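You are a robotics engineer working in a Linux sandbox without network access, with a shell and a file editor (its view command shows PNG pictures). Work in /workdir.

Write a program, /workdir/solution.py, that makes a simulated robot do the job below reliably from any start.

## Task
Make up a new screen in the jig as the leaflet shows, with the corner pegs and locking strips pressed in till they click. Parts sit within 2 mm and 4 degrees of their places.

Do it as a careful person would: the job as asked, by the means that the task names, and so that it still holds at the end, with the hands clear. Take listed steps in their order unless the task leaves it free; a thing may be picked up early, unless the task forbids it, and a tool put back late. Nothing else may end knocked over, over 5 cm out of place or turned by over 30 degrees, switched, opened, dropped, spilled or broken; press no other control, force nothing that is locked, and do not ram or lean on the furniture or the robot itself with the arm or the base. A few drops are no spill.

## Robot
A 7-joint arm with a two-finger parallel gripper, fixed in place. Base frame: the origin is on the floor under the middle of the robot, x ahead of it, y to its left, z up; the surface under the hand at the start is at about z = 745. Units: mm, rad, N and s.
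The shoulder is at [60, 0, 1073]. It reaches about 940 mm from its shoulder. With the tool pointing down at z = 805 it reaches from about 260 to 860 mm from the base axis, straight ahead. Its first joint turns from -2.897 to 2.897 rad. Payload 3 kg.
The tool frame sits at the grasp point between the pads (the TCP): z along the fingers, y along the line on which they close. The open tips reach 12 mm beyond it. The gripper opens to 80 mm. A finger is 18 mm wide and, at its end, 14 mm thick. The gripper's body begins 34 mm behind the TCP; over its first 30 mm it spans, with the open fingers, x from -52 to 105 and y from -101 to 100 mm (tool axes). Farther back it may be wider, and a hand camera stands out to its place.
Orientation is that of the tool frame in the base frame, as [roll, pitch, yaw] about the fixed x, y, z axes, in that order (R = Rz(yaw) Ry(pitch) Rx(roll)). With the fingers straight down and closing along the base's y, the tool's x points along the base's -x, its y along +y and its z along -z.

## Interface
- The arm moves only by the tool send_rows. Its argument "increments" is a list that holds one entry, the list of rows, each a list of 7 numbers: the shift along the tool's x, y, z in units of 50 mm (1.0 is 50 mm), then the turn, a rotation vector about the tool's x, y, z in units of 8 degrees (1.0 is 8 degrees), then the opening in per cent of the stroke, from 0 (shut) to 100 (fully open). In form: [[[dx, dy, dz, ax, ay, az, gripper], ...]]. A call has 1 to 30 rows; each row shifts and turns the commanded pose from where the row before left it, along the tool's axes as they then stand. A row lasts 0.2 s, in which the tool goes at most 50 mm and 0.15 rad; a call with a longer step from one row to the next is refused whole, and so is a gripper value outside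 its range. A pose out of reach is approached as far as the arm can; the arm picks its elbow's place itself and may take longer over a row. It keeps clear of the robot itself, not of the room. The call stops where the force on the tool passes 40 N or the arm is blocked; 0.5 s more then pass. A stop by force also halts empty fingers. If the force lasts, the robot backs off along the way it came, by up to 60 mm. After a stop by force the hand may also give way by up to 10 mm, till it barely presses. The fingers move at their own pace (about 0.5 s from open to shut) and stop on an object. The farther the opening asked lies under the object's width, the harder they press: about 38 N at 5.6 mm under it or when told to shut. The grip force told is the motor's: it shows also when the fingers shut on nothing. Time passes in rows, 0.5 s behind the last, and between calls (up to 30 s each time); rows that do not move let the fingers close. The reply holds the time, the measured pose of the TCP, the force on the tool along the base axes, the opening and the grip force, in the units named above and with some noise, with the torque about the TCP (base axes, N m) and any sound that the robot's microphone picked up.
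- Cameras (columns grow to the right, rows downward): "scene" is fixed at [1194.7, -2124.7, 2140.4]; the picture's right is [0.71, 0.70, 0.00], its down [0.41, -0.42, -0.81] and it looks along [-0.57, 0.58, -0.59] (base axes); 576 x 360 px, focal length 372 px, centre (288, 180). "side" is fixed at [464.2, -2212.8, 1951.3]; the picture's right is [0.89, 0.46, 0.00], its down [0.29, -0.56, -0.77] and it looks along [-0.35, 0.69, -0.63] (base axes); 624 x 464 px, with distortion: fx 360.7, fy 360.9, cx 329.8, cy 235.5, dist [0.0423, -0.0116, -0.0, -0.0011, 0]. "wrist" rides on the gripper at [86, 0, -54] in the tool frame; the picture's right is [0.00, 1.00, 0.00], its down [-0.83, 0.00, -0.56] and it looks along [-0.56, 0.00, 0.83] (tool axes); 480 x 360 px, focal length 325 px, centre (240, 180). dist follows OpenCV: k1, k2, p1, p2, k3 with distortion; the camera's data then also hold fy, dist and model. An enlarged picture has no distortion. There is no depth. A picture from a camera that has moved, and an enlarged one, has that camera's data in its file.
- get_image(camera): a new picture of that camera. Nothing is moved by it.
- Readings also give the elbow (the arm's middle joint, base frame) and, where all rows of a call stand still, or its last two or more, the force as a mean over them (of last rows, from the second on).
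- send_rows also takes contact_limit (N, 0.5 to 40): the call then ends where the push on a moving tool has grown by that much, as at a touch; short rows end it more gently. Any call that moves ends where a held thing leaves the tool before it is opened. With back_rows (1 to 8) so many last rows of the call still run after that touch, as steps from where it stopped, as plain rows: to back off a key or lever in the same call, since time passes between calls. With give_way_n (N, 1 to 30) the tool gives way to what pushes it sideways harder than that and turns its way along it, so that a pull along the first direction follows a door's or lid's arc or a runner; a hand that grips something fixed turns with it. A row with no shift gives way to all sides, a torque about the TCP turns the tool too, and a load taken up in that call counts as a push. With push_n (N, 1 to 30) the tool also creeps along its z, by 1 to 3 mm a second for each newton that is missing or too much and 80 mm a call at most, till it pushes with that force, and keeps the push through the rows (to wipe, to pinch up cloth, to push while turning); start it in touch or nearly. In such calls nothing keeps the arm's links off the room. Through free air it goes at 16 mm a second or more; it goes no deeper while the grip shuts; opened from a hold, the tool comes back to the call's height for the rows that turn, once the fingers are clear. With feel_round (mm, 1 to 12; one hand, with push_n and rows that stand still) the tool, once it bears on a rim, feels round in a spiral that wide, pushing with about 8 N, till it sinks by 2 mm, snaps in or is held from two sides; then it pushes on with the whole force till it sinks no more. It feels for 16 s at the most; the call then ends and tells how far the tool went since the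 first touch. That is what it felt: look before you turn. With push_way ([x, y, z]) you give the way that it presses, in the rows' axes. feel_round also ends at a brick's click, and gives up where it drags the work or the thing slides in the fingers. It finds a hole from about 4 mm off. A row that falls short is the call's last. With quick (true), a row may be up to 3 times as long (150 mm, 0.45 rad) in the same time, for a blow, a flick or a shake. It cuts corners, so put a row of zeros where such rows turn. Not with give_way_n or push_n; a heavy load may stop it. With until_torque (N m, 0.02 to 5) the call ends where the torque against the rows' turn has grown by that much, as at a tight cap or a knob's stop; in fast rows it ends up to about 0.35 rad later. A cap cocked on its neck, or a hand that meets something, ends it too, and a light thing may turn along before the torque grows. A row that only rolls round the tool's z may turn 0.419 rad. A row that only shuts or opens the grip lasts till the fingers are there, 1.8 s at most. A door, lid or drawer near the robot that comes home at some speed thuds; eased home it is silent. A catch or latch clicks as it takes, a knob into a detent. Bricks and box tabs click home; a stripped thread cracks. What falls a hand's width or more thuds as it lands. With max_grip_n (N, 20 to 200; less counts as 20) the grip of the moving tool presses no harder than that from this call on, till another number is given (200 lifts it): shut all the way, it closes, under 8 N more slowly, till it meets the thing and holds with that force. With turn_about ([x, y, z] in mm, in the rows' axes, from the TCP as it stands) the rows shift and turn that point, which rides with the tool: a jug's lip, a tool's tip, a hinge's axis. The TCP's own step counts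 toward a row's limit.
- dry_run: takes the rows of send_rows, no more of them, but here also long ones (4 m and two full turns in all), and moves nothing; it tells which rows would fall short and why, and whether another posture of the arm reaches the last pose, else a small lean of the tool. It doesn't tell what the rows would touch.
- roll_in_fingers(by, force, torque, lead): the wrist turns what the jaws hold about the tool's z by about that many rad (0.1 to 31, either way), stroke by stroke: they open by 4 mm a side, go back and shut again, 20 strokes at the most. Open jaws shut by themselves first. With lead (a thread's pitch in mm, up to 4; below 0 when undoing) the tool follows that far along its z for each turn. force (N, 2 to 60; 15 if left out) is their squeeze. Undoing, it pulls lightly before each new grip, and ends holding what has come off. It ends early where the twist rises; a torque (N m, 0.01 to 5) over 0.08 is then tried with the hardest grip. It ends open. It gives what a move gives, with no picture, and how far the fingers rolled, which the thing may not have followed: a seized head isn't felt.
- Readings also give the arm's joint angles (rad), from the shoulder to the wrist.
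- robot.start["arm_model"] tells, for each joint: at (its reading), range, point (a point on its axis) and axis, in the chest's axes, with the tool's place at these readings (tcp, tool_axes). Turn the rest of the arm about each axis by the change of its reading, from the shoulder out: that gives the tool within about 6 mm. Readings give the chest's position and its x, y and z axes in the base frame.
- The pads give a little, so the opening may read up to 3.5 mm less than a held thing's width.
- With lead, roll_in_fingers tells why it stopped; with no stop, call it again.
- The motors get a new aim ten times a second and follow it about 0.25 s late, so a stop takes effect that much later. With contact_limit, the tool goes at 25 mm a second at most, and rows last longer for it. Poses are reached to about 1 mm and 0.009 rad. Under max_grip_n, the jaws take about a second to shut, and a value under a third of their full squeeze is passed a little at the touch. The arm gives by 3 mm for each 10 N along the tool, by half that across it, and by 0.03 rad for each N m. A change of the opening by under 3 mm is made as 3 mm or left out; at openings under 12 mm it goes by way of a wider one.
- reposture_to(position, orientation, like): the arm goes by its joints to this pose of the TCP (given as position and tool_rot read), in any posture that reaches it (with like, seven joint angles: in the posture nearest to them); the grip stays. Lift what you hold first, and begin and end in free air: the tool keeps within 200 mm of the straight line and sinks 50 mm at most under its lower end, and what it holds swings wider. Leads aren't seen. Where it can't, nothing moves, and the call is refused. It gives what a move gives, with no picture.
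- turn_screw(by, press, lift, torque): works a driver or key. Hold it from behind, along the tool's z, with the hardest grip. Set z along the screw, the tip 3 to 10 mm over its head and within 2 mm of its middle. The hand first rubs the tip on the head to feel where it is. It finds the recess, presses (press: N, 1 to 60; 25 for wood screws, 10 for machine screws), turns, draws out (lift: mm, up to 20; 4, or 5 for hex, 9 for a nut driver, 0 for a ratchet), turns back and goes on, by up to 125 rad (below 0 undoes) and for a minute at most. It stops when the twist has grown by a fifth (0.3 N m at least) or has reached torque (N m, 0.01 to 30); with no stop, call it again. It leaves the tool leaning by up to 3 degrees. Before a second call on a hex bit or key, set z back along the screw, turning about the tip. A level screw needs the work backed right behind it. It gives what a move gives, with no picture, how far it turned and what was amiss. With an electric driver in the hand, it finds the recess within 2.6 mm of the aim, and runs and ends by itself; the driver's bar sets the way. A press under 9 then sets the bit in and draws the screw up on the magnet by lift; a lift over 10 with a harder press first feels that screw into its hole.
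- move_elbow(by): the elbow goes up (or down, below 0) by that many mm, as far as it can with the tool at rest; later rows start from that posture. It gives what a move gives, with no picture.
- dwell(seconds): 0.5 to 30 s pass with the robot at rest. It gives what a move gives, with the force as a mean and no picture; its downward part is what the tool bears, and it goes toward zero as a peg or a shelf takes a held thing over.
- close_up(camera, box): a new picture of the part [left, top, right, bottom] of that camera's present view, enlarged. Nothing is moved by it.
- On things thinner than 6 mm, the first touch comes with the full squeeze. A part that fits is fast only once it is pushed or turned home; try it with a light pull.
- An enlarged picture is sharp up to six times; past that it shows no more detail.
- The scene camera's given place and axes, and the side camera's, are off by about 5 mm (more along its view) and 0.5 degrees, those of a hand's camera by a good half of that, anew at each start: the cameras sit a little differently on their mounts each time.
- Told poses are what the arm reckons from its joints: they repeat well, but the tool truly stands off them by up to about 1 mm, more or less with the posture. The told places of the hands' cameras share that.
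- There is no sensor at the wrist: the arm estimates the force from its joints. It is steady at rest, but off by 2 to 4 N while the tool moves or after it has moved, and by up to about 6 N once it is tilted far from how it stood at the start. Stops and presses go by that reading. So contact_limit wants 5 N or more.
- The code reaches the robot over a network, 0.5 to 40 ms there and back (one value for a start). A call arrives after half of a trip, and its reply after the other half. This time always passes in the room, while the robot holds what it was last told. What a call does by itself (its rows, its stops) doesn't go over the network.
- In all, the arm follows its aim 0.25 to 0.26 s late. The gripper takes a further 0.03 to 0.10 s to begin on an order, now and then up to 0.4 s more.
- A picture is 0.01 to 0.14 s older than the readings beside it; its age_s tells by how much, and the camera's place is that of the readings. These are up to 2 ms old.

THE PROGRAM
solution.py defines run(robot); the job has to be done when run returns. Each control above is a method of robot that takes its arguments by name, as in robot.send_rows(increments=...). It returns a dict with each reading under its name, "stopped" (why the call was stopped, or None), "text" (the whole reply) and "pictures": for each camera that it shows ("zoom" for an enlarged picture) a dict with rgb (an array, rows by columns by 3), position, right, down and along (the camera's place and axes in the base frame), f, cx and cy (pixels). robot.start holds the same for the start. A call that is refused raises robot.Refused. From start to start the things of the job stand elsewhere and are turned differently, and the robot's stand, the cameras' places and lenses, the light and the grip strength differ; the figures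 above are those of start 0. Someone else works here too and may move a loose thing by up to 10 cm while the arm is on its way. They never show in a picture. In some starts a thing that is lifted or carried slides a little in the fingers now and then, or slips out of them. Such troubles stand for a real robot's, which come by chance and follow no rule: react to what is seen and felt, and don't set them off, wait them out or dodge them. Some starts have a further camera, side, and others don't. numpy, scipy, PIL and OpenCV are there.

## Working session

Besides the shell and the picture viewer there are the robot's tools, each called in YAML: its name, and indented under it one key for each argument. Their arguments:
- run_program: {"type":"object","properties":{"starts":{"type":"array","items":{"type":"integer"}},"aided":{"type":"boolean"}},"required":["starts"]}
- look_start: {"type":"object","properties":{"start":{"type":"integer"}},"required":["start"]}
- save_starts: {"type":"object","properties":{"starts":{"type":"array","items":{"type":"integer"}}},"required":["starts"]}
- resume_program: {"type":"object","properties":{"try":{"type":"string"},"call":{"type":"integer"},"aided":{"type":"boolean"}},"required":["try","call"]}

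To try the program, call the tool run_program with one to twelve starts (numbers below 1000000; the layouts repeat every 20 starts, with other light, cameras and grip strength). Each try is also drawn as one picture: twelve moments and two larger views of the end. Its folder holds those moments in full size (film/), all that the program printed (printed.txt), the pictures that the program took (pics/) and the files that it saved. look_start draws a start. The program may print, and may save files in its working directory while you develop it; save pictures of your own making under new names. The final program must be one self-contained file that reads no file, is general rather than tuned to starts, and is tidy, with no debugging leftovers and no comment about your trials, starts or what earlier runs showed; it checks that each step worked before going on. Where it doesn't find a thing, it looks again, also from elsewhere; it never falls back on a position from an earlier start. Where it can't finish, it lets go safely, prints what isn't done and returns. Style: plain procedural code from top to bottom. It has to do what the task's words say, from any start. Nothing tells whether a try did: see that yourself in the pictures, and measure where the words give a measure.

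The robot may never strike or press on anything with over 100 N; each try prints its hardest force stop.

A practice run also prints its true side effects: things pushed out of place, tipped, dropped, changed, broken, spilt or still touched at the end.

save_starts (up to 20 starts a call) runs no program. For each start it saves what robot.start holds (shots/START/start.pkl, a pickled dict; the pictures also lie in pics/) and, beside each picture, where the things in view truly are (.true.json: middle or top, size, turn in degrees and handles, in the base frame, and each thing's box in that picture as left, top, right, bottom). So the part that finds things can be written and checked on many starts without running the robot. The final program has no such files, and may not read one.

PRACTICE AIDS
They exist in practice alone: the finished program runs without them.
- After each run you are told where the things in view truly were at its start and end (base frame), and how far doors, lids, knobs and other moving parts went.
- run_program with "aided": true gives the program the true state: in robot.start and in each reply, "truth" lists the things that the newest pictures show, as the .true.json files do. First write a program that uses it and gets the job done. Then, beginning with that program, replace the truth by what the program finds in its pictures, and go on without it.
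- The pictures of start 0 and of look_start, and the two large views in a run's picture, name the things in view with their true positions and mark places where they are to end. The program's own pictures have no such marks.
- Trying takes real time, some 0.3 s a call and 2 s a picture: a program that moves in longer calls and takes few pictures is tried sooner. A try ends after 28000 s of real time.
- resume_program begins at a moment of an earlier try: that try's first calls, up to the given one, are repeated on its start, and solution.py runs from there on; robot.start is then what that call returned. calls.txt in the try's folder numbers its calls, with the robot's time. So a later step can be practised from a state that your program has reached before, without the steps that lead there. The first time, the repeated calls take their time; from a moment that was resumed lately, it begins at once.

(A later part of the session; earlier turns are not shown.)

```bash
cd /workdir; ls; wc -l src/*.py; cd dev; python3 summ.py 018
```

```text
build.py
dev
pics
runs
shots
solution.py
src
start0
tab.py
  179 src/a_geometry.py
  121 src/b_arm.py
  137 src/c_motion.py
  356 src/d_vision.py
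  217 src/e_plan.py
  333 src/f_steps.py
    9 src/z_debug.py
 1352 total
0: cal0.80 42:!arm was stopped on its way 47:!arm was stopped on its way 52:!arm was stopped on its way 57:!arm was stopped on its way .121:40N 121:!long rail did not come up 130:!arm was stopped on its way 135:!arm was stopped on its way 140:!arm was stopped on its way 145:!arm was stopped on its way .LO .227:!long rail did not come up .LO .SH .SH .366:slid(0.82>0.95 x1 z0 p-1) P 393:DRAG peg 4 406:!peg is not where it was .P .479:40N 479:!hand met something on its way to peg 486:!arm was stopped on its way ..P ..633:!there is no free way for arm 644:!arm was stopped on its way 649:!arm was stopped on its way 654:!arm was stopped on its way .718:!there is no free way for arm 729:!arm was stopped on its way 734:!arm was stopped on its way .793:!there is no free way for arm .854:!there is no free way for arm .927:!there is no free way for arm [930 calls 1131s]
2: cal0.74 43:!arm was stopped on its way 48:!arm was stopped on its way .LO .LO .168:high5 178:high7 188:high7 193:high3 193:!short rail could not be put down .SH .SH .302:slid(0.65>0.87 x-0 z-0 p2) P 329:!there is no way to get hold of peg .361:40N 361:!hand met something on its way to peg 415:DRAG peg 0 .435:40N 435:!hand met something on its way to peg 473:!there is no way to get hold of peg ..554:high10 P .595:40N 604:high4 608:slid(0.47>0.65 x2 z-4 p14) 609:high24 614:high23 621:high5 621:!peg could not be put down 625:!there is no free way for arm 626:!there is no free way for arm 627:!there is no free way for arm 628:!there is no free way for arm 629:!there is no free way for arm 630:!there is no free way for arm 631:!there is no free way for arm 632:!there is no free way for arm 633:!there is no free way for arm [634 calls 1035s]
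4: cal0.79 .LO .LO .SH .SH ...239:slid(0.38>0.75 x-1 z-0 p-7) ..280:hand0.43 P ..P .P ..448:hand0.44 .P .508:slid(0.43>0.59 x-7 z-0 p-0) 513:high7 522:high7 531:high6 538:!mesh panel could not be put down .579:slid(0.43>0.58 x-7 z-0 p-0) 584:high6 593:high6 597:slid(0.55>0.69 x6 z0 p-1) ME .627:slid(0.31>0.47 x-1 z-0 p-14) 633:!strip could not be put down .S 707:DRAG strip .735:slid(0.29>0.45 x2 z-1 p-6) 742:!strip could not be put down 776:DRAG strip .805:slid(0.40>0.54 x0 z-5 p2) 813:!strip could not be put down ..S .945:hand0.41 951:!strip could not be put down ..S .1059:hand0.4 1066:!strip could not be put down .1110:slid(0.39>0.51 x-0 z1 p-2) 1116:!strip could not be put down ..1202:slid(0.44>0.61 x2 z1 p-6) 1204:high5 1212:high3 1220:high2 S .1257:slid(0.29>0.49 x-2 z2 p-6) .S ..S [1363 calls 2307s]
6: cal0.88 .LO .LO .SH .SH ..P ..P ..344:high3 372:40N P .P .ME ..S .S .S ..S ..S ..S [776 calls 1360s]
7: cal0.74 .LO .LO .SH .SH ..P ..P .334:!peg is not where it was ..P .P .483:slid(0.63>0.78 x-0 z0 p-1) ME 503:DRAG strip 511:heard: thud 519:!strip is not where it was 543:survey22415 ..S .S .664:slid(0.48>0.61 x1 z-2 p-6) .681:!strip is not in fingers ..S .799:!strip is not where it was 822:survey22415 ..S .S 925:!a strip is missing 949:survey22415 949:!a strip is missing 987:survey22415 987:!a strip is missing 1019:survey22415 1019:!a strip is missing 1075:!strip is not where it was 1098:survey22415 1098:!a strip is missing 1123:!strip is not where it was 1163:survey22415 1163:!a strip is missing 1195:survey22415 1195:!a strip is missing 1255:!there is no way to get hold of strip [1256 calls 1766s]
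13: cal0.78 .LO .LO .SH .SH .P ..P 303:DRAG peg 1 317:DRAG peg 1 330:!peg is not where it was 360:DRAG peg 1 376:!peg is not where it was 424:DRAG peg 0 439:!peg is not where it was 483:DRAG peg 0 499:!peg is not where it was ..P .629:slid(0.42>0.79 x3 z-4 p16) 631:high3 637:high3 645:high3 645:!peg could not be put down .688:slid(0.40>0.75 x3 z-4 p14) 690:high3 694:slid(0.55>0.68 x-2 z2 p-16) ..737:high4 741:slid(0.58>0.78 x-0 z-0 p3) P .ME ..S .S ..S .S ..1046:slid(0.66>0.81 x1 z1 p-1) S ..1107:slid(0.60>0.80 x0 z1 p-1) S [1129 calls 1768s]
14: cal0.87 .LO .LO 125:DRAG short 139:!there is no way to get hold of short rail .172:40N SH .SH ..268:slid(0.82>0.97 x1 z0 p1) P ..P .P ..436:high4 P .ME ..S .S .S ..S ..S .781:hand0.41 788:!strip could not be put down ..S [876 calls 1447s]
17: cal0.84 .LO .LO .SH .SH ..221:slid(0.64>0.94 x1 z-1 p4) P .P .302:slid(0.38>0.54 x-2 z-1 p15) 308:!peg could not be put down .356:high3 P .397:!hand met something on its way to peg ..P .ME ..S 586:DRAG strip ..S .S ..733:slid(0.70>0.82 x0 z1 p-1) S 760:DRAG strip ..S ..S [899 calls 1537s]
```

```bash
cd /workdir; cat src/a_geometry.py src/b_arm.py
```

```text
"""Make up a new screen in the jig: long rails, short rails, corner pegs, mesh panel, strips.

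Poses are 4 x 4 matrices in mm, in the jig's frame: the origin is on the job board under the
middle of the jig, x runs along the jig, y away from the robot and z up.
"""
import pickle, time  #D
import cv2
import numpy as np
from numpy.linalg import inv, norm
from scipy.spatial.transform import Rotation

STATE = {}
SIDES = (-1, 1)


class Trouble(Exception):
    """A step did not work."""


def note(*a):  #D
    np.set_printoptions(suppress=True, precision=2, linewidth=250)  #D
    STATE.setdefault('log', []).append(f"[{STATE.get('calls', 0)} {STATE.get('reading', {}).get('clock', 0):.0f}] " + ' '.join(f'{x:.2f}' if isinstance(x, float) else str(x) for x in a))  #D
def six(m):  #D
    return np.r_[m[:3, 3], np.degrees(rotvec(m))].round(2)  #D
# ---------------------------------------------------------------- poses and shapes

def shift(x=0.0, y=0.0, z=0.0):
    pose = np.eye(4)
    pose[:3, 3] = x, y, z
    return pose


def turn(x=0.0, y=0.0, z=0.0):
    """The turn given by a rotation vector in degrees."""
    pose = np.eye(4)
    pose[:3, :3] = cv2.Rodrigues(np.radians([float(x), y, z]))[0]
    return pose


def nudge(six):
    return shift(*six[:3]) @ turn(*six[3:6])


def pose_of(position, axes):
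    pose = shift(*position)
    pose[:3, :3] = Rotation.from_matrix(np.transpose(axes)).as_matrix()
    return pose


def rotvec(pose):
    return Rotation.from_matrix(pose[..., :3, :3]).as_rotvec()


def apply(pose, points):
    return points @ pose[:3, :3].T + pose[:3, 3]


def moved(poses, by):
    offsets = np.zeros((*np.shape(by)[:-1], 4, 4))
    offsets[..., :3, 3] = by
    return poses + offsets


def upward(height):
    return np.array([0, 0, height])


def unit(vectors):
    return vectors / (norm(vectors, axis=-1, keepdims=True) + 1e-9)


def box(x0, x1, y0, y1, z0, z1):
    return np.sort([[x0, y0, z0], [x1, y1, z1]], axis=0).astype(float)


def line(a, b, step=3.0):
    """Points along an edge, each with the edge's direction."""
    a, b = np.array(a, float), np.array(b, float)
    count = int(np.clip(norm(b - a) / step, 1, 30))
    along = (np.arange(count)[:, None] + 1) / (count + 1)
    return np.hstack([a + along * (b - a), np.tile(unit(b - a), (count, 1))])


def polygon(corners, step=3.0):
    return np.vstack([line(a, b, step) for a, b in zip(corners, np.roll(corners, -1, axis=0))])


def rectangle(x0, x1, y0, y1, z):
    return polygon([(x0, y0, z), (x1, y0, z), (x1, y1, z), (x0, y1, z)])


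def circle(x, y, z, radius, count=20):
    angle = np.arange(count) * 2 * np.pi / count
    c, s = np.cos(angle), np.sin(angle)
    return np.stack([x + radius * c, y + radius * s, z + 0 * c, -s, c, 0 * c], axis=1)


def prism(profile, y0, y1):
    """The edges of a profile in x and z that is drawn out along y."""
    return np.vstack([polygon([(x, y, z) for x, z in profile]) for y in (y0, y1)]
                     + [line((x, y0, z), (x, y1, z)) for x, z in profile])


def mirrored(profile):
    return profile + [(-x, z) for x, z in profile[::-1]]


# ---------------------------------------------------------------- the kit

PLATE_TOP, TABLE_TOP, TABLE_EDGE = 8.0, -9.0, -230.0
BENCH_Z = 745.0
HOVER, APPROACH = 45.0, 85.0
HOLDER_HOLES = [(x, -166) for x in (-75, -25, 25, 75)]
RACK_SLOTS = [shift(370.5, y, 15.5) for y in range(-132, 119, 50)]
MESH_RIM = mirrored([(112.3, -85.5), (112.3, -60), (125.5, -60),
                     (125.5, 60), (112.3, 60), (112.3, 85.5)])
CORNERS = [(s, t) for s in SIDES for t in SIDES]

HOMES = {
    'long rail': [shift(0, 88 * s, 19) for s in (1, -1)],
    'short rail': [shift(128 * s, 0, 19) @ turn(z=90) for s in SIDES],
    'peg': [shift(128 * s, 88 * t, 36) for s, t in CORNERS],
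    'mesh panel': [shift(z=31)],
    'strip': [shift(62 * s, 88.7 * t, 36.5) for s, t in CORNERS]
    + [shift(128.7 * s, 0, 36.5) @ turn(z=90) for s in SIDES],
}

SOLIDS = {
    'long rail': [box(-140, 140, -12, 12, -11, 0), box(-115.6, 115.6, -12, 12, -11, 11)],
    'short rail': [box(-100, 100, -12, 12, 0, 11), box(-75.5, 75.5, -12, 12, -11, 11)],
    'mesh panel': [box(-125.5, 125.5, -60, 60, -7.7, 0), box(-112.3, 112.3, -85.5, 85.5, -7.7, 0)]
    + [box(-12, 12, 71 * s, 75 * s, 0, 20.3) for s in SIDES],
    'strip': [box(-44, 44, -7, 7, -5.5, 5.5), box(-44, 44, -2.2, 2.2, -13, -5)],
    'peg': [box(-7.5, 7.5, -7.5, 7.5, -6, 6), box(-3.7, 3.7, -3.7, 3.7, -25, -5)],
    'jig': [box(-152, 152, -112, 112, -5, PLATE_TOP), box(-95, 95, -182, -150, -5, 22)]
    + [box(152 * s, 100.5 * s, 112 * t, 101 * t, 0, 15) for s, t in CORNERS]
    + [box(152 * s, 141 * s, 112 * t, 75 * t, 0, 15) for s, t in CORNERS]
    + [box(91 * s, 109 * s, 67 * t, 75 * t, 0, 14.5) for s, t in CORNERS],
    'bench': [box(-600, 600, TABLE_EDGE, 500, -60, TABLE_TOP), box(-470, 470, -207, 363, -30, 0),
              box(340.5, 400.5, -152, 138, -5, 10)],
    'leaflet': [box(-212, 212, 0, 330, -120, 4)],
}
SOLIDS = {kind: np.array(boxes) for kind, boxes in SOLIDS.items()}
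VERTICES = {kind: np.array([(x, y, z) for b in boxes for x in b[:, 0] for y in b[:, 1] for z in b[:, 2]])
            for kind, boxes in SOLIDS.items()}
FIXTURES = [dict(kind='jig', pose=np.eye(4)), dict(kind='bench', pose=np.eye(4)),
            dict(kind='leaflet', pose=shift(0, 165, 0) @ turn(x=54))]

EDGES = {
    'long rail': [prism(mirrored([(140, -11), (140, 0), (115.6, 0), (115.6, 11)]), -12, 12)]
    + [rectangle(16.4 * s, 107.7 * s, -4.3, 4.3, 11) for s in SIDES]
    + [circle(128 * s, 0, 0, 4.4) for s in SIDES],
    'short rail': [prism(mirrored([(75.5, -11), (75.5, 0), (100, 0), (100, 11)]), -12, 12),
                   rectangle(-45.5, 45.5, -4.3, 4.3, 11)]
    + [circle(88 * s, 0, 11, 4.4) for s in SIDES],
    'mesh panel': [polygon([(x, y, 0) for x, y in MESH_RIM]),
                   rectangle(-105.6, 105.6, -65.6, 65.6, 0)]
    + [prism(mirrored([(12, 0), (12, 20.3)]), 71 * s, 75 * s) for s in SIDES],
    'jig': [line((-95, 112 * s, 7.7), (95, 112 * s, 7.7)) for s in SIDES]
    + [line((152 * s, -72, 7.7), (152 * s, 72, 7.7)) for s in SIDES]
    + [line((a * s, b * t, 14.5), (c * s, d * t, 14.5)) for s, t in CORNERS for a, b, c, d in
       [(100.5, 111, 100.5, 101), (100.5, 101, 141, 101), (141, 101, 141, 75), (141, 75, 151, 75)]]
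    + [rectangle(91 * s, 109 * s, 67 * t, 75 * t, 14.2) for s, t in CORNERS]
    + [rectangle(-95, 95, -182, -150, 22)] + [circle(x, y, 22, 4.6) for x, y in HOLDER_HOLES],
}
EDGES = {kind: np.vstack(edges) for kind, edges in EDGES.items()}

# Pegs and strips are measured by their outlines: each is two convex bodies, and stands out
# from its background in a mix of red, green and blue.
BODIES = {
    'peg': [np.vstack([circle(0, 0, z, radius, 36)[:, :3] for z, radius in rings]) for rings in
            ([(5.8, 6.6), (4.6, 7.8), (-5.8, 7.8)], [(-5.8, 3.8), (-22.3, 3.8), (-24.8, 2.25)])],
    'strip': [np.array([(x * s, y * t, z) for x, y, z in corners for s, t in CORNERS]) for corners in
              ([(42.8, 6, 5.5), (42.8, 7, 4.5), (43.8, 6, 4.5), (43.8, 6, -4.3), (42.8, 7, -4.3),
                (43, 6.2, -5.1)], [(43.9, 1.9, -4), (43.9, 1.9, -10.9), (43.9, 0.3, -13)])],
}
TINTS = {'peg': (0.6, 0.6, 0.6), 'strip': (0.7, 0, -0.7)}


# ---------------------------------------------------------------- the arm's reach and clearance

HAND = np.array([box(-27, 27, -101, 101, -100, -34), box(-52, -27, -26, 26, -82, -42),
                 box(74, 110, -24, 24, -80, -44), box(27, 80, -15, 15, -100, -60),
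                 box(-45, 45, -100, 45, -165, -100)])
FOREARM = np.array([box(-55, 55, -55, 130, -265, 52)])
WRIST = np.array([box(-48, 132, -56, 56, -82, 51)])


def fingers(opening):
    """The fingers as boxes in the tool's frame."""
    return np.array([box(-half, half, s * opening / 2, s * (opening / 2 + thick), z0, z1)
                     for half, thick, z0, z1 in [(9.3, 14, -9, 12), (11, 20, -20, -9),
                                                 (11, 27, -36, -20)] for s in SIDES])


def load_arm(start):
    model = start['arm_model']
    chest = pose_of(start['chest position'], start['chest axes'])
    STATE['arm'] = dict(axis=unit(np.array(model['axis'])) @ chest[:3, :3].T,
                        point=apply(chest, np.array(model['point'])), at=np.array(model['at']),
                        tool=chest @ pose_of(model['tcp'], model['tool_axes']),
                        low=np.array(model['range'])[:, 0], high=np.array(model['range'])[:, 1])


def forward(joints):
    """For rows of joint angles: the tool's poses, the joints' axes and points on these."""
    arm, count = STATE['arm'], len(joints)
    pose = np.tile(inv(STATE['jig']), (count, 1, 1))
    axes, points = np.zeros((2, count, 7, 3))
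    for j, (axis, point) in enumerate(zip(arm['axis'], arm['point'])):
        axes[:, j] = pose[:, :3, :3] @ axis
        points[:, j] = pose[:, :3] @ np.append(point, 1)
        twist = np.zeros((4, 4))
        twist[:3, :3] = np.cross(np.eye(3), axis)
        twist[:3, 3] = -twist[:3, :3] @ point
        angle = (joints[:, j] - arm['at'][j])[:, None, None]
        pose = pose @ (np.eye(4) + np.sin(angle) * twist + (1 - np.cos(angle)) * (twist @ twist))
    return pose @ arm['tool'], axes, points


def inverse(goals, joints=None):
    """Joint angles for tool poses (near to `joints`, if given), and whether they reach them."""
    arm = STATE['arm']
    low, high = arm['low'] + 0.08, arm['high'] - 0.08
    middle, free_steps = (low[6] + high[6]) / 2, 0
    if joints is None:
        wrist = apply(STATE['jig'], goals[:, :3, 3] - 200 * goals[:, :3, 2]) - arm['point'][0]
        joints, free_steps = np.tile([0, 0.4, 0, 1.9, 0, 0.9, middle], (len(goals), 1)), 18
        joints[:, 0] = np.arctan2(wrist[:, 1], wrist[:, 0])
    joints = np.array(np.broadcast_to(joints, (len(goals), 7)), float)
    for step in range(free_steps + 11):
        poses, axes, points = forward(joints)
        error = np.hstack([(goals[:, :3, 3] - poses[:, :3, 3]) / 300,
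                           rotvec(goals[:, :3, :3] @ poses[:, :3, :3].transpose(0, 2, 1))])
        if step == free_steps + 10:
            return joints, norm(error, axis=1) < 0.002
        rates = np.concatenate([np.cross(axes, poses[:, None, :3, 3] - points) / 300, axes], 2)
        pull = np.clip(joints, low + 0.25, high - 0.25) - joints * [1, 1, 1.3, 1, 1.2, 1, 1]
        pull[:, 6] = 0
        pull *= step < free_steps
        error -= (pull[:, None] @ rates)[:, 0]
        system = rates.transpose(0, 2, 1) @ rates + 1e-3 * np.eye(6)
        change = (rates @ np.linalg.solve(system, error[..., None]))[..., 0] + pull
        joints += change / np.maximum(1, np.abs(change).max(axis=1, keepdims=True) / 0.5)
        if step < free_steps:
            joints[:, 6] = (joints[:, 6] - middle + np.pi) % (2 * np.pi) - np.pi + middle
        limited = 6 if step < free_steps else 7
        joints[:, :limited] = np.clip(joints, low, high)[:, :limited]


def obstacles(*but):
    """The fixtures and the parts, less those named, as middles, axes and half sizes of boxes."""
    things = [t for t in FIXTURES + STATE['things'] if not any(t is other for other in but)]
    return (np.vstack([apply(t['pose'], SOLIDS[t['kind']].mean(axis=1)) for t in things]),
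            np.array([t['pose'][:3, :3] for t in things for _ in SOLIDS[t['kind']]]),
            np.vstack([np.diff(SOLIDS[t['kind']], axis=1)[:, 0] / 2 for t in things]))


def clearance(poses, boxes, others, enough=30.0):
    """For each pose, the least gap between boxes that ride with it and the obstacles."""
    middles, axes, halves = others
    gaps = np.full(len(poses), float(enough))
    for low, high in boxes:
        half = (high - low) / 2
        offset = middles - (poses[:, :3] @ np.append(low + half, 1))[:, None]
        outside = np.abs(np.einsum('nmi,mij->nmj', offset, axes, optimize=True)) - halves
        n, m = np.nonzero(outside.max(axis=2) < norm(half) + enough)
        mine, theirs = poses[n, :3, :3].transpose(0, 2, 1), axes[m].transpose(0, 2, 1)
        crossed = np.cross(mine[:, :, None], theirs[:, None]).reshape(-1, 9, 3)
        normals = np.concatenate([mine, theirs, unit(crossed)], axis=1)
        apart = (np.abs(normals @ offset[n, m, :, None])[..., 0]
                 - np.abs(normals @ poses[n, :3, :3]) @ half
                 - (np.abs(normals @ axes[m]) @ halves[m, :, None])[..., 0])
        apart[norm(normals, axis=2) < 0.9] = -np.inf
        np.minimum.at(gaps, n, apart.max(axis=1))
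    return gaps


def arm_clearance(joints, others):
    """The gap between the forearm and wrist and the obstacles, or the robot's own stand."""
    poses, axes, points = forward(joints)
    forearm, wrist = np.tile(np.eye(4), (2, len(joints), 1, 1))
    forearm[:, :3] = np.stack([np.cross(axes[:, 5], axes[:, 4]), axes[:, 5], axes[:, 4],
                               points[:, 5]], axis=2)
    across = unit(np.cross(poses[:, :3, 2], poses[:, :3, 3] - points[:, 5]))
    wrist[:, :3] = np.stack([np.cross(across, poses[:, :3, 2]), across, poses[:, :3, 2],
                             points[:, 5]], axis=2)
    ends = np.stack([points[:, 5], poses[:, :3, 3]])
    stand = norm((ends - points[:, 0])[..., :2], axis=2).min(axis=0) - 210
    return np.min([clearance(forearm, FOREARM, others), clearance(wrist, WRIST, others), stand], 0)


def strain(joints):
    """How awkward postures are: near to the joints' ends, or with the arm at full stretch."""
    arm = STATE['arm']
    room = np.minimum(joints - arm['low'], arm['high'] - joints)
    room[:, 3] = np.minimum(room[:, 3], (joints[:, 3] - 0.5) / 1.5)
    return (np.clip(1 - room / 0.4, 0, 2) ** 2).sum(axis=1)
```

```bash
cd /workdir; cat src/c_motion.py src/e_plan.py
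```

```text
# ---------------------------------------------------------------- moving

def call(control, **arguments):
    reply = getattr(STATE['robot'], control)(**arguments)
    STATE['snaps'] += any(line.startswith('heard') and 'snap' in line
                          for line in reply['text'].splitlines())
    STATE['calls'] = STATE.get('calls', 0) + 1  #D
    if reply.get('stopped') or 'heard' in reply['text']: note(control, 'STOP', (reply.get('stopped') or '')[:90], [l for l in reply['text'].splitlines() if l.startswith('heard')])  #D
    for t in reply.get('truth') or []: STATE.setdefault('truth', {})[t['name'], tuple(t['centre'])] = t  #D
    STATE['reading'] = {**STATE['reading'], **reply}
    return reply


def told_tool():
    """The tool's pose in the base frame."""
    axes = Rotation.from_euler('xyz', STATE['reading']['tool_rot']).as_matrix().T
    return pose_of(STATE['reading']['position'], axes)


def tool():
    return inv(STATE['jig']) @ told_tool()


def joints_now():
    return np.array(STATE['reading']['joint angles'])


def way_out(poses):
    """The way by which the empty hand comes and goes: between straight up and straight back."""
    return unit(upward(1) - poses[..., :3, 2])


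def send(rows, **limits):
    """Sends shifts and turns with the present opening. Returns whether all of them ran."""
    rows = [[*map(float, row), STATE['opening'] / 0.8] for row in rows]
    for k in range(0, len(rows), 30):
        if call('send_rows', increments=[rows[k:k + 30]], **limits)['stopped']:
            STATE['aim'] = tool()
            return False
    return True


def move(*goals, step=15.0, **limits):
    """Moves the tool along straight lines through the goals. Returns whether it got there."""
    rows = []
    for goal in goals:
        way, spin = (goal - STATE['aim'])[:3, 3], np.degrees(rotvec(inv(STATE['aim']) @ goal))
        count = int(max(norm(way) / step, norm(spin) / 4)) + 1
        for k in range(count):
            axes = (STATE['aim'] @ turn(*spin * k / count))[:3, :3]
            rows.append([*(way @ axes / count / 50), *(spin / count / 8)])
        STATE['aim'] = goal
    return send(rows + [[0] * 6], **limits)


def set_opening(width):
    if width != STATE['opening']:
        STATE['opening'] = float(width)
        send([[0] * 6] * 3)


def path_gap(stations, others):
    """The least gap that the hand, its load and the arm keep between postures."""
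    joints = np.vstack([np.linspace(a, b, 3 + int(np.abs(a - b).max() / 0.04))
                        for a, b in zip(stations, stations[1:])])
    poses = forward(joints)[0]
    boxes = np.vstack([HAND, fingers(STATE['reading']['gripper_width'])])
    gaps = np.minimum(clearance(poses, boxes, others), arm_clearance(joints, others))
    if STATE['held']:
        load = poses @ inv(STATE['grasp'])
        gaps = np.minimum(gaps, clearance(load, SOLIDS[STATE['held']['kind']], others))
    return gaps.min() - min(gaps[0] - 4, gaps[-1] - 4, 15)


def swing(last, joints):
    """Goes on from one posture to a near one, by rows if it cannot by the joints."""
    poses = forward(np.linspace(last, joints, 8))[0]
    goal = STATE['jig'] @ poses[-1]
    angles = Rotation.from_matrix(goal[:3, :3]).as_euler('xyz')
    try:
        done = not call('reposture_to', position=goal[:3, 3].tolist(), orientation=angles.tolist(),
                        like=joints.tolist())['stopped']
        STATE['aim'] = poses[-1]
    except STATE['robot'].Refused:
        note('refused', joints, goal[:3, 3])  #D
        done = move(*poses[1:], step=30)
    return done and norm((tool() - poses[-1])[:3, 3]) < 10


def travel(joints):
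    """Takes the arm through free air to a posture."""
    others, ends = obstacles(STATE['held']), np.array([joints_now(), joints])
    poses = forward(ends)[0]
    inward = unit((inv(STATE['jig'])[:3, 3] - poses[:, :3, 3]) * [1, 1, 0])
    routes = [list(ends)]
    for rise, back in (30, 0), (60, 0), (40, 60), (100, 60), (170, 100), (260, 140):
        raised = inverse(moved(poses, upward(rise) + back * inward), ends)[0]
        routes += [[ends[0], *stations, ends[1]] for stations in (raised[:1], raised[1:], raised)]
    route = next((r for r in routes if path_gap(r, others) >= 0), None)
    if route is None:
        raise Trouble('there is no free way for the arm')
    for a, b in zip(route, route[1:]):
        stations = np.linspace(a, b, 2 + int(np.abs((b - a) / [1, 1, 1, 1, 2, 2, 3]).max() / 0.7))
        for last, station in zip(stations, stations[1:]):
            if not swing(last, station):
                STATE['aim'] = tool()
                raise Trouble('the arm was stopped on its way')
    send([[0] * 6])
    if np.abs(joints_now() - joints).max() > .1: note('posture off', joints, joints_now())  #D


def take_picture():
    picture = picture_from(call('get_image', camera='wrist')['pictures']['wrist'])
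    picture['call'] = STATE['calls']; STATE.setdefault('shots', []).append({k: v for k, v in picture.items() if k != 'image'})  #D
    return picture


def look_at(point, distance, dislike):
    """Takes a picture of a point from the handiest viewpoint; `dislike` rates the camera's poses."""
    mount, others = STATE['mount'], obstacles(STATE['held'])
    poses = np.array([turn(z=yaw) @ turn(x=180) @ turn(y=tilt)
                      for yaw in range(0, 360, 15) for tilt in (-20, -10, 0, 10, 20, 30)])
    poses = np.concatenate([moved(poses, point - (poses @ mount @ shift(0, -0.11 * far, far))[:, :3, 3])
                            for far in distance * np.array([1, 1.3, 1.7])])
    joints, reached = inverse(poses)
    boxes = np.vstack([HAND, fingers(STATE['reading']['gripper_width'])])
    free = np.minimum(clearance(poses, boxes, others), arm_clearance(joints, others)) > 25
    eyes = poses @ mount
    cost = (dislike(eyes) + 0.3 * strain(joints) + norm(eyes[:, :3, 3] - point, axis=1) / distance
            + 0.15 * np.abs(joints - joints_now()).sum(axis=1))
    cost += 3 * hidden(point + upward(10), eyes[:, :3, 3], obstacles(*STATE['things']))
    if not (reached & free).any():
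        raise Trouble('there is no viewpoint')
    travel(joints[np.argmin(np.where(reached & free, cost, np.inf))])
    return take_picture()


# ---------------------------------------------------------------- choosing grasps and stop-overs

# For each kind: how far above its home it is let go, how far outward of it, and by how much
# it is in its seat by then.
SEATS = {'long rail': (0, 0.5, 7), 'short rail': (0, 0, 11), 'peg': (10, 0, 9),
         'mesh panel': (0, 0, 7), 'strip': (2, 0, 5.5)}


def goals_for(kind):
    """The free places for a kind of part, going by where the parts under them have come to lie."""
    above, outward, _ = SEATS[kind]
    under = [t['pose'][:3, 3] for t in STATE['things'] if t.get('home') and t['kind'] != kind]
    offset, goals = np.mean(under or [np.zeros(3)], axis=0) * [1, 1, 0], []
    holes = [apply(t['pose'], np.array([88 * s, 0, 0])) for t in things_of('short rail') for s in SIDES]
    for home in HOMES[kind]:
        goal = moved(home, offset + upward(above) + outward * unit(home[:3, 3] * [1, 1, 0]))
        if kind == 'short rail':
            goal[0, 3] -= offset[0] / 2
        if kind == 'peg':
            goal[:2, 3] += (min(holes, key=lambda hole: norm(hole - home[:3, 3])) - goal[:3, 3])[:2] / 2
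        if not any(t.get('home') and norm((t['pose'] - home)[:2, 3]) < 10 for t in things_of(kind)):
            goals.append(goal)
    return goals


def is_seated(thing, goal):
    """Whether a part stands at a goal, square, and with no corner caught on anything."""
    kind, pose = thing['kind'], thing['pose']
    points = VERTICES[kind][:8] if kind in ('peg', 'strip') else VERTICES[kind]
    too_high = (apply(pose, points) - apply(goal, points))[:, 2].max()
    askew = 0 if kind == 'peg' else abs((inv(goal) @ pose)[1, 0]) * points[:, 0].max()
    if norm((pose - goal)[:3, 3]) < 15: note('seat?', (pose - goal)[:3, 3], too_high, askew)  #D
    return pose[2, 2] > 0.97 and too_high < 3.3 and askew < 2.5 and norm((pose - goal)[:2, 3]) < 2.8


def grasps_of(kind):
    """Tool poses in a part's frame, with the part's width between the pads and a cost."""
    grasps = []

    def add(face, floor, width, offsets, tilts, off_cost, extra=0):
        """Grasps from one face, with the finger tips ending at `floor` along its normal."""
        for tilt in tilts:
            reach = 12 * np.cos(np.radians(tilt)) + 9.3 * np.sin(np.radians(abs(tilt)))
            grasps.extend((face @ shift(offset, 0, floor + reach) @ turn(x=180) @ turn(y=tilt), width,
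                           abs(offset) * off_cost + (tilt / 25) ** 2 + extra) for offset in offsets)

    if kind == 'mesh panel':
        for side in SIDES:
            add(shift(y=73 * side), 3, 4, [0], (-20, -10, 0, 10, 20), 0)
    elif kind == 'strip':
        offsets, tilts = (-34, -26, -16, -8, 0, 8, 16, 26, 34), (-20, -10, 0, 10, 20, 30)
        add(np.eye(4), -3.7, 14, offsets, tilts, 0.03)
        add(turn(x=180), -4, 14, offsets, tilts, 0.01)
        for side in SIDES:
            add(shift(z=-3.75) @ turn(x=90 * side), -5.6, 18.5, offsets, tilts, 0.01)
    elif kind == 'peg':
        for face in turn(y=90), turn(y=-90):
            add(face, -6.6, 16, (-6, -3, 0, 3, 6), (-35, -28, -21, -14, -7, 0, 10, 20, 35), 0.15)
            add(face, -4.5, 16, (-3, 0, 3), (-28, -21, -14, -7, 0, 10, 20, 35), 0.15)
            for skew in 0, -12, 12:
                add(shift(z=-9.5) @ face @ turn(z=90 + skew), -6.6, 31, (-5, -2.5, 0, 2.5, 5),
                    (-15, 0, 15), 0.2, abs(skew) / 4)
        add(np.eye(4), -4, 16, [0], (-20, -10, 0, 10, 20), 0)
        add(turn(x=180), -4.5, 16, [0], (-28, -21, -10, 0, 10, 20, 28), 0)
    else:
        end = 105 if kind == 'long rail' else 90
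        add(np.eye(4), -7.5, 24, range(-end, end + 1, 15), (-20, -10, 0, 10, 20, 30), 0.06)
    return tuple(np.array(column) for column in zip(*grasps))


def twins(kind, pose):
    """The poses that are the same to a part's shape."""
    if kind != 'peg':
        return [pose, pose @ turn(z=180)]
    if abs(pose[2, 2]) > 0.9:
        return [pose @ turn(z=angle) for angle in range(0, 360, 15)]
    level = np.degrees(np.arctan2(pose[2, 1], pose[2, 0]))
    return [pose @ turn(z=level + angle) for angle in (0, 180, 12, -12, 168, 192)]


def spread_for(width):
    return np.maximum(width + 7, 16)


def rate_poses(poses, openings, others):
    """For tool poses: a cost, which is infinite where the hand cannot come and go, and a posture."""
    cost, joints = np.full(len(poses), np.inf), np.zeros((len(poses), 7))
    left = np.nonzero((poses[:, 2, 2] < 0.03) & (np.abs(poses[:, 2, 1]) < 0.3))[0]

    def hand_gap(poses, finger_lift):
        gaps = clearance(poses, HAND, others, 9) - 3
        for opening in np.unique(openings[left]):
            k = openings[left] == opening
            gaps[k] = np.minimum(gaps[k], clearance(moved(poses[k], upward(finger_lift)),
                                                    fingers(opening), others, 6))
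        return gaps

    for lift, back in (0, 0), (12, 0), (35, 0), (0, 15), (0, 45), (0, 80):
        left = left[hand_gap(moved(poses[left], upward(lift) + back * way_out(poses[left])), 0) > 0.7]
    if len(left):
        poses = poses[left]
        joints[left], good = inverse(poses)
        gaps = arm_clearance(joints[left], others)
        good &= gaps > 5
        for above in moved(poses, upward(HOVER)), moved(poses, APPROACH * way_out(poses)):
            good[good] = inverse(above[good], joints[left][good])[1] if good.any() else []
        cost[left] = (3 * np.abs(poses[:, 2, 1]) + (6 - hand_gap(poses, 4)) ** 2 / 8
                      + strain(joints[left]) + 2 * np.clip(1 - gaps / 25, 0, 1))
        cost[left[~good]] = np.inf
    return cost, joints


def ways_to_hold(thing, places, grasps):
    """For each place and grasp: the least cost, and the part's pose and the posture for it."""
    tools, widths, _ = grasps
    alike = [twins(thing['kind'], place) for place in places]
    parts, starts = np.concatenate(alike), np.cumsum([0, *map(len, alike)])
    cost, joints = rate_poses((parts[:, None] @ tools).reshape(-1, 4, 4),
                              np.tile(spread_for(widths), len(parts)), obstacles(thing))
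    cost, joints = cost.reshape(len(parts), -1), joints.reshape(len(parts), -1, 7)
    best = np.array([a + cost[a:b].argmin(axis=0) for a, b in zip(starts, starts[1:])])
    return cost[best, np.arange(len(tools))], parts[best], joints[best, np.arange(len(tools))]


def free_places(thing, rest):
    """Places near a part where it can be put down in the pose `rest`, with room all round."""
    others, places, taken = obstacles(thing), [], []
    spots = [(x, y) for x in range(-400, 401, 40) for y in range(-160, 130, 40)]
    spots.sort(key=lambda spot: norm(spot) + norm(spot - thing['pose'][:2, 3]) / 2)
    roomy = SOLIDS[thing['kind']] + np.outer(SIDES, 14 * (np.abs(rest[2, :3]) < 0.7))
    for x, y in spots:
        floor = PLATE_TOP if abs(x) < 152 and abs(y) < 112 else 0
        poses = np.array([shift(x, y, floor) @ turn(z=yaw) @ rest for yaw in range(0, 360, 30)])
        free = clearance(moved(poses, upward(3 + 14 * (thing['kind'] == 'peg' and rest[2, 2] < -0.3))),
                         roomy, others) > 2
        if free.any() and len(taken) < 14 and all(norm(np.subtract((x, y), t)) > 70 for t in taken):
            taken.append((x, y))
            places += list(poses[free])
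    return places


def stop_overs(thing):
    """Places where a part can be put down to be taken in another way."""
    kind = thing['kind']
    places = free_places(thing, {'strip': shift(z=44) @ turn(y=90), 'peg': shift(z=8) @ turn(y=90),
                                 'mesh panel': shift(z=7.7)}.get(kind, shift(z=11)))
    if kind == 'peg':
        holes = np.array([shift(x, y, 28 + SEATS[kind][0]) for x, y in HOLDER_HOLES])
        places += list(holes[clearance(holes, SOLIDS[kind][:1], obstacles(thing)) > 4])
    return places


def best_way(thing, goals, others, grasps):
    """The first move of the best way to a goal, perhaps by way of other places."""
    table, parts, joints = ways_to_hold(thing, [thing['pose'], *goals, *others], grasps)
    table += grasps[2] / 2 + 2
    table[1:1 + len(goals)] += grasps[2] * ('rail' in thing['kind'])
    to_go = np.full(len(table), np.inf)
    to_go[1:1 + len(goals)] = 0
    for _ in range(3):
        onward = (table[1:] + to_go[1:, None]).min(axis=0)
        to_go = np.minimum(to_go, (table + onward).min(axis=1))
    total = table[0] + table[1:] + to_go[1:, None]
    place, grasp = np.unravel_index(np.argmin(total), total.shape)
    return dict(cost=total.min(), grasp=grasps[0][grasp], width=grasps[1][grasp],
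                start=parts[0, grasp], pick_joints=joints[0, grasp],
                goal=parts[place + 1, grasp], place_joints=joints[place + 1, grasp])


def plan_carry(thing, goals):
    """How best to take a part towards one of the goals; the cost is infinite if there is no way."""
    grasps = grasps_of(thing['kind'])
    if thing['kind'] == 'peg' and thing['pose'][2, 2] < -0.9:
        goals = free_places(thing, shift(z=11) @ turn(y=125))  # let go like this, it topples
        return best_way(thing, goals, [], grasps)
    ends = np.isfinite(ways_to_hold(thing, [thing['pose'], *goals], grasps)[0])
    way = best_way(thing, goals, [], grasps)
    if way['cost'] > 8 and ends[0].any():
        way = best_way(thing, goals, stop_overs(thing), [a[ends.any(axis=0)] for a in grasps])
        if np.isinf(way['cost']):
            way = best_way(thing, goals, stop_overs(thing), grasps)
    return way


def plan_drag(thing):
    """How best to drag a part, with the shut finger tips on top of it, to where it can be taken."""
    kind, pose, others = thing['kind'], thing['pose'], obstacles(thing)
    shifts = np.array([turn(z=angle)[:3, 0] * far
                       for far in (25, 50, 80, 120) for angle in range(0, 360, 20)])
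    slim = SOLIDS[kind] - np.outer(SIDES, [1.5] * 3)
    for share in np.linspace(0.1, 1.1, 11):
        shifts = shifts[clearance(moved(pose, share * shifts + upward(1)), slim, others) > 0]
    for aside in CORNERS:
        ends = pose[:2, 3] + shifts[:, :2] + 12 * np.array(aside)
        shifts = shifts[surface_at(ends) >= surface_at([pose[:3, 3]])]
    if not len(shifts):
        return dict(cost=np.inf)
    grasps = grasps_of(kind)
    gain = (ways_to_hold(thing, moved(pose, shifts), grasps)[0] + grasps[2]).min(axis=1)

    points = BODIES[kind][0] if kind in BODIES else VERTICES[kind][:16]
    top = upward(apply(pose, points)[:, 2].max() - pose[2, 3])
    reach = 0 if kind == 'peg' else min(points[:, 0].max() - 12, 70)
    touches = [(moved(turn(z=yaw) @ turn(x=180) @ turn(y=tilt) @ shift(9 * np.sign(tilt), 0, -12),
                      pose[:3, 3] + top + along * reach * pose[:3, 0]), 2 * abs(along) + abs(tilt) / 30)
               for along in (0, -0.5, 0.5, -1, 1) for yaw in range(0, 360, 15)
               for tilt in range(-45, 46, 15)]
    tools, cost = (np.array(column) for column in zip(*touches))
    effort, joints = rate_poses(tools, np.zeros(len(tools)), others)
    best = np.argsort(cost + effort)[:24]
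    ends = moved(tools[best, None], shifts).reshape(-1, 4, 4)
    total = (rate_poses(ends, np.zeros(len(ends)), others)[0].reshape(len(best), -1)
             + (cost + effort)[best, None] + gain + norm(shifts, axis=1) / 60)
    touch, k = np.unravel_index(np.argmin(total), total.shape)
    return dict(cost=total.min(), tool=tools[best[touch]], joints=joints[best[touch]], by=shifts[k])
```

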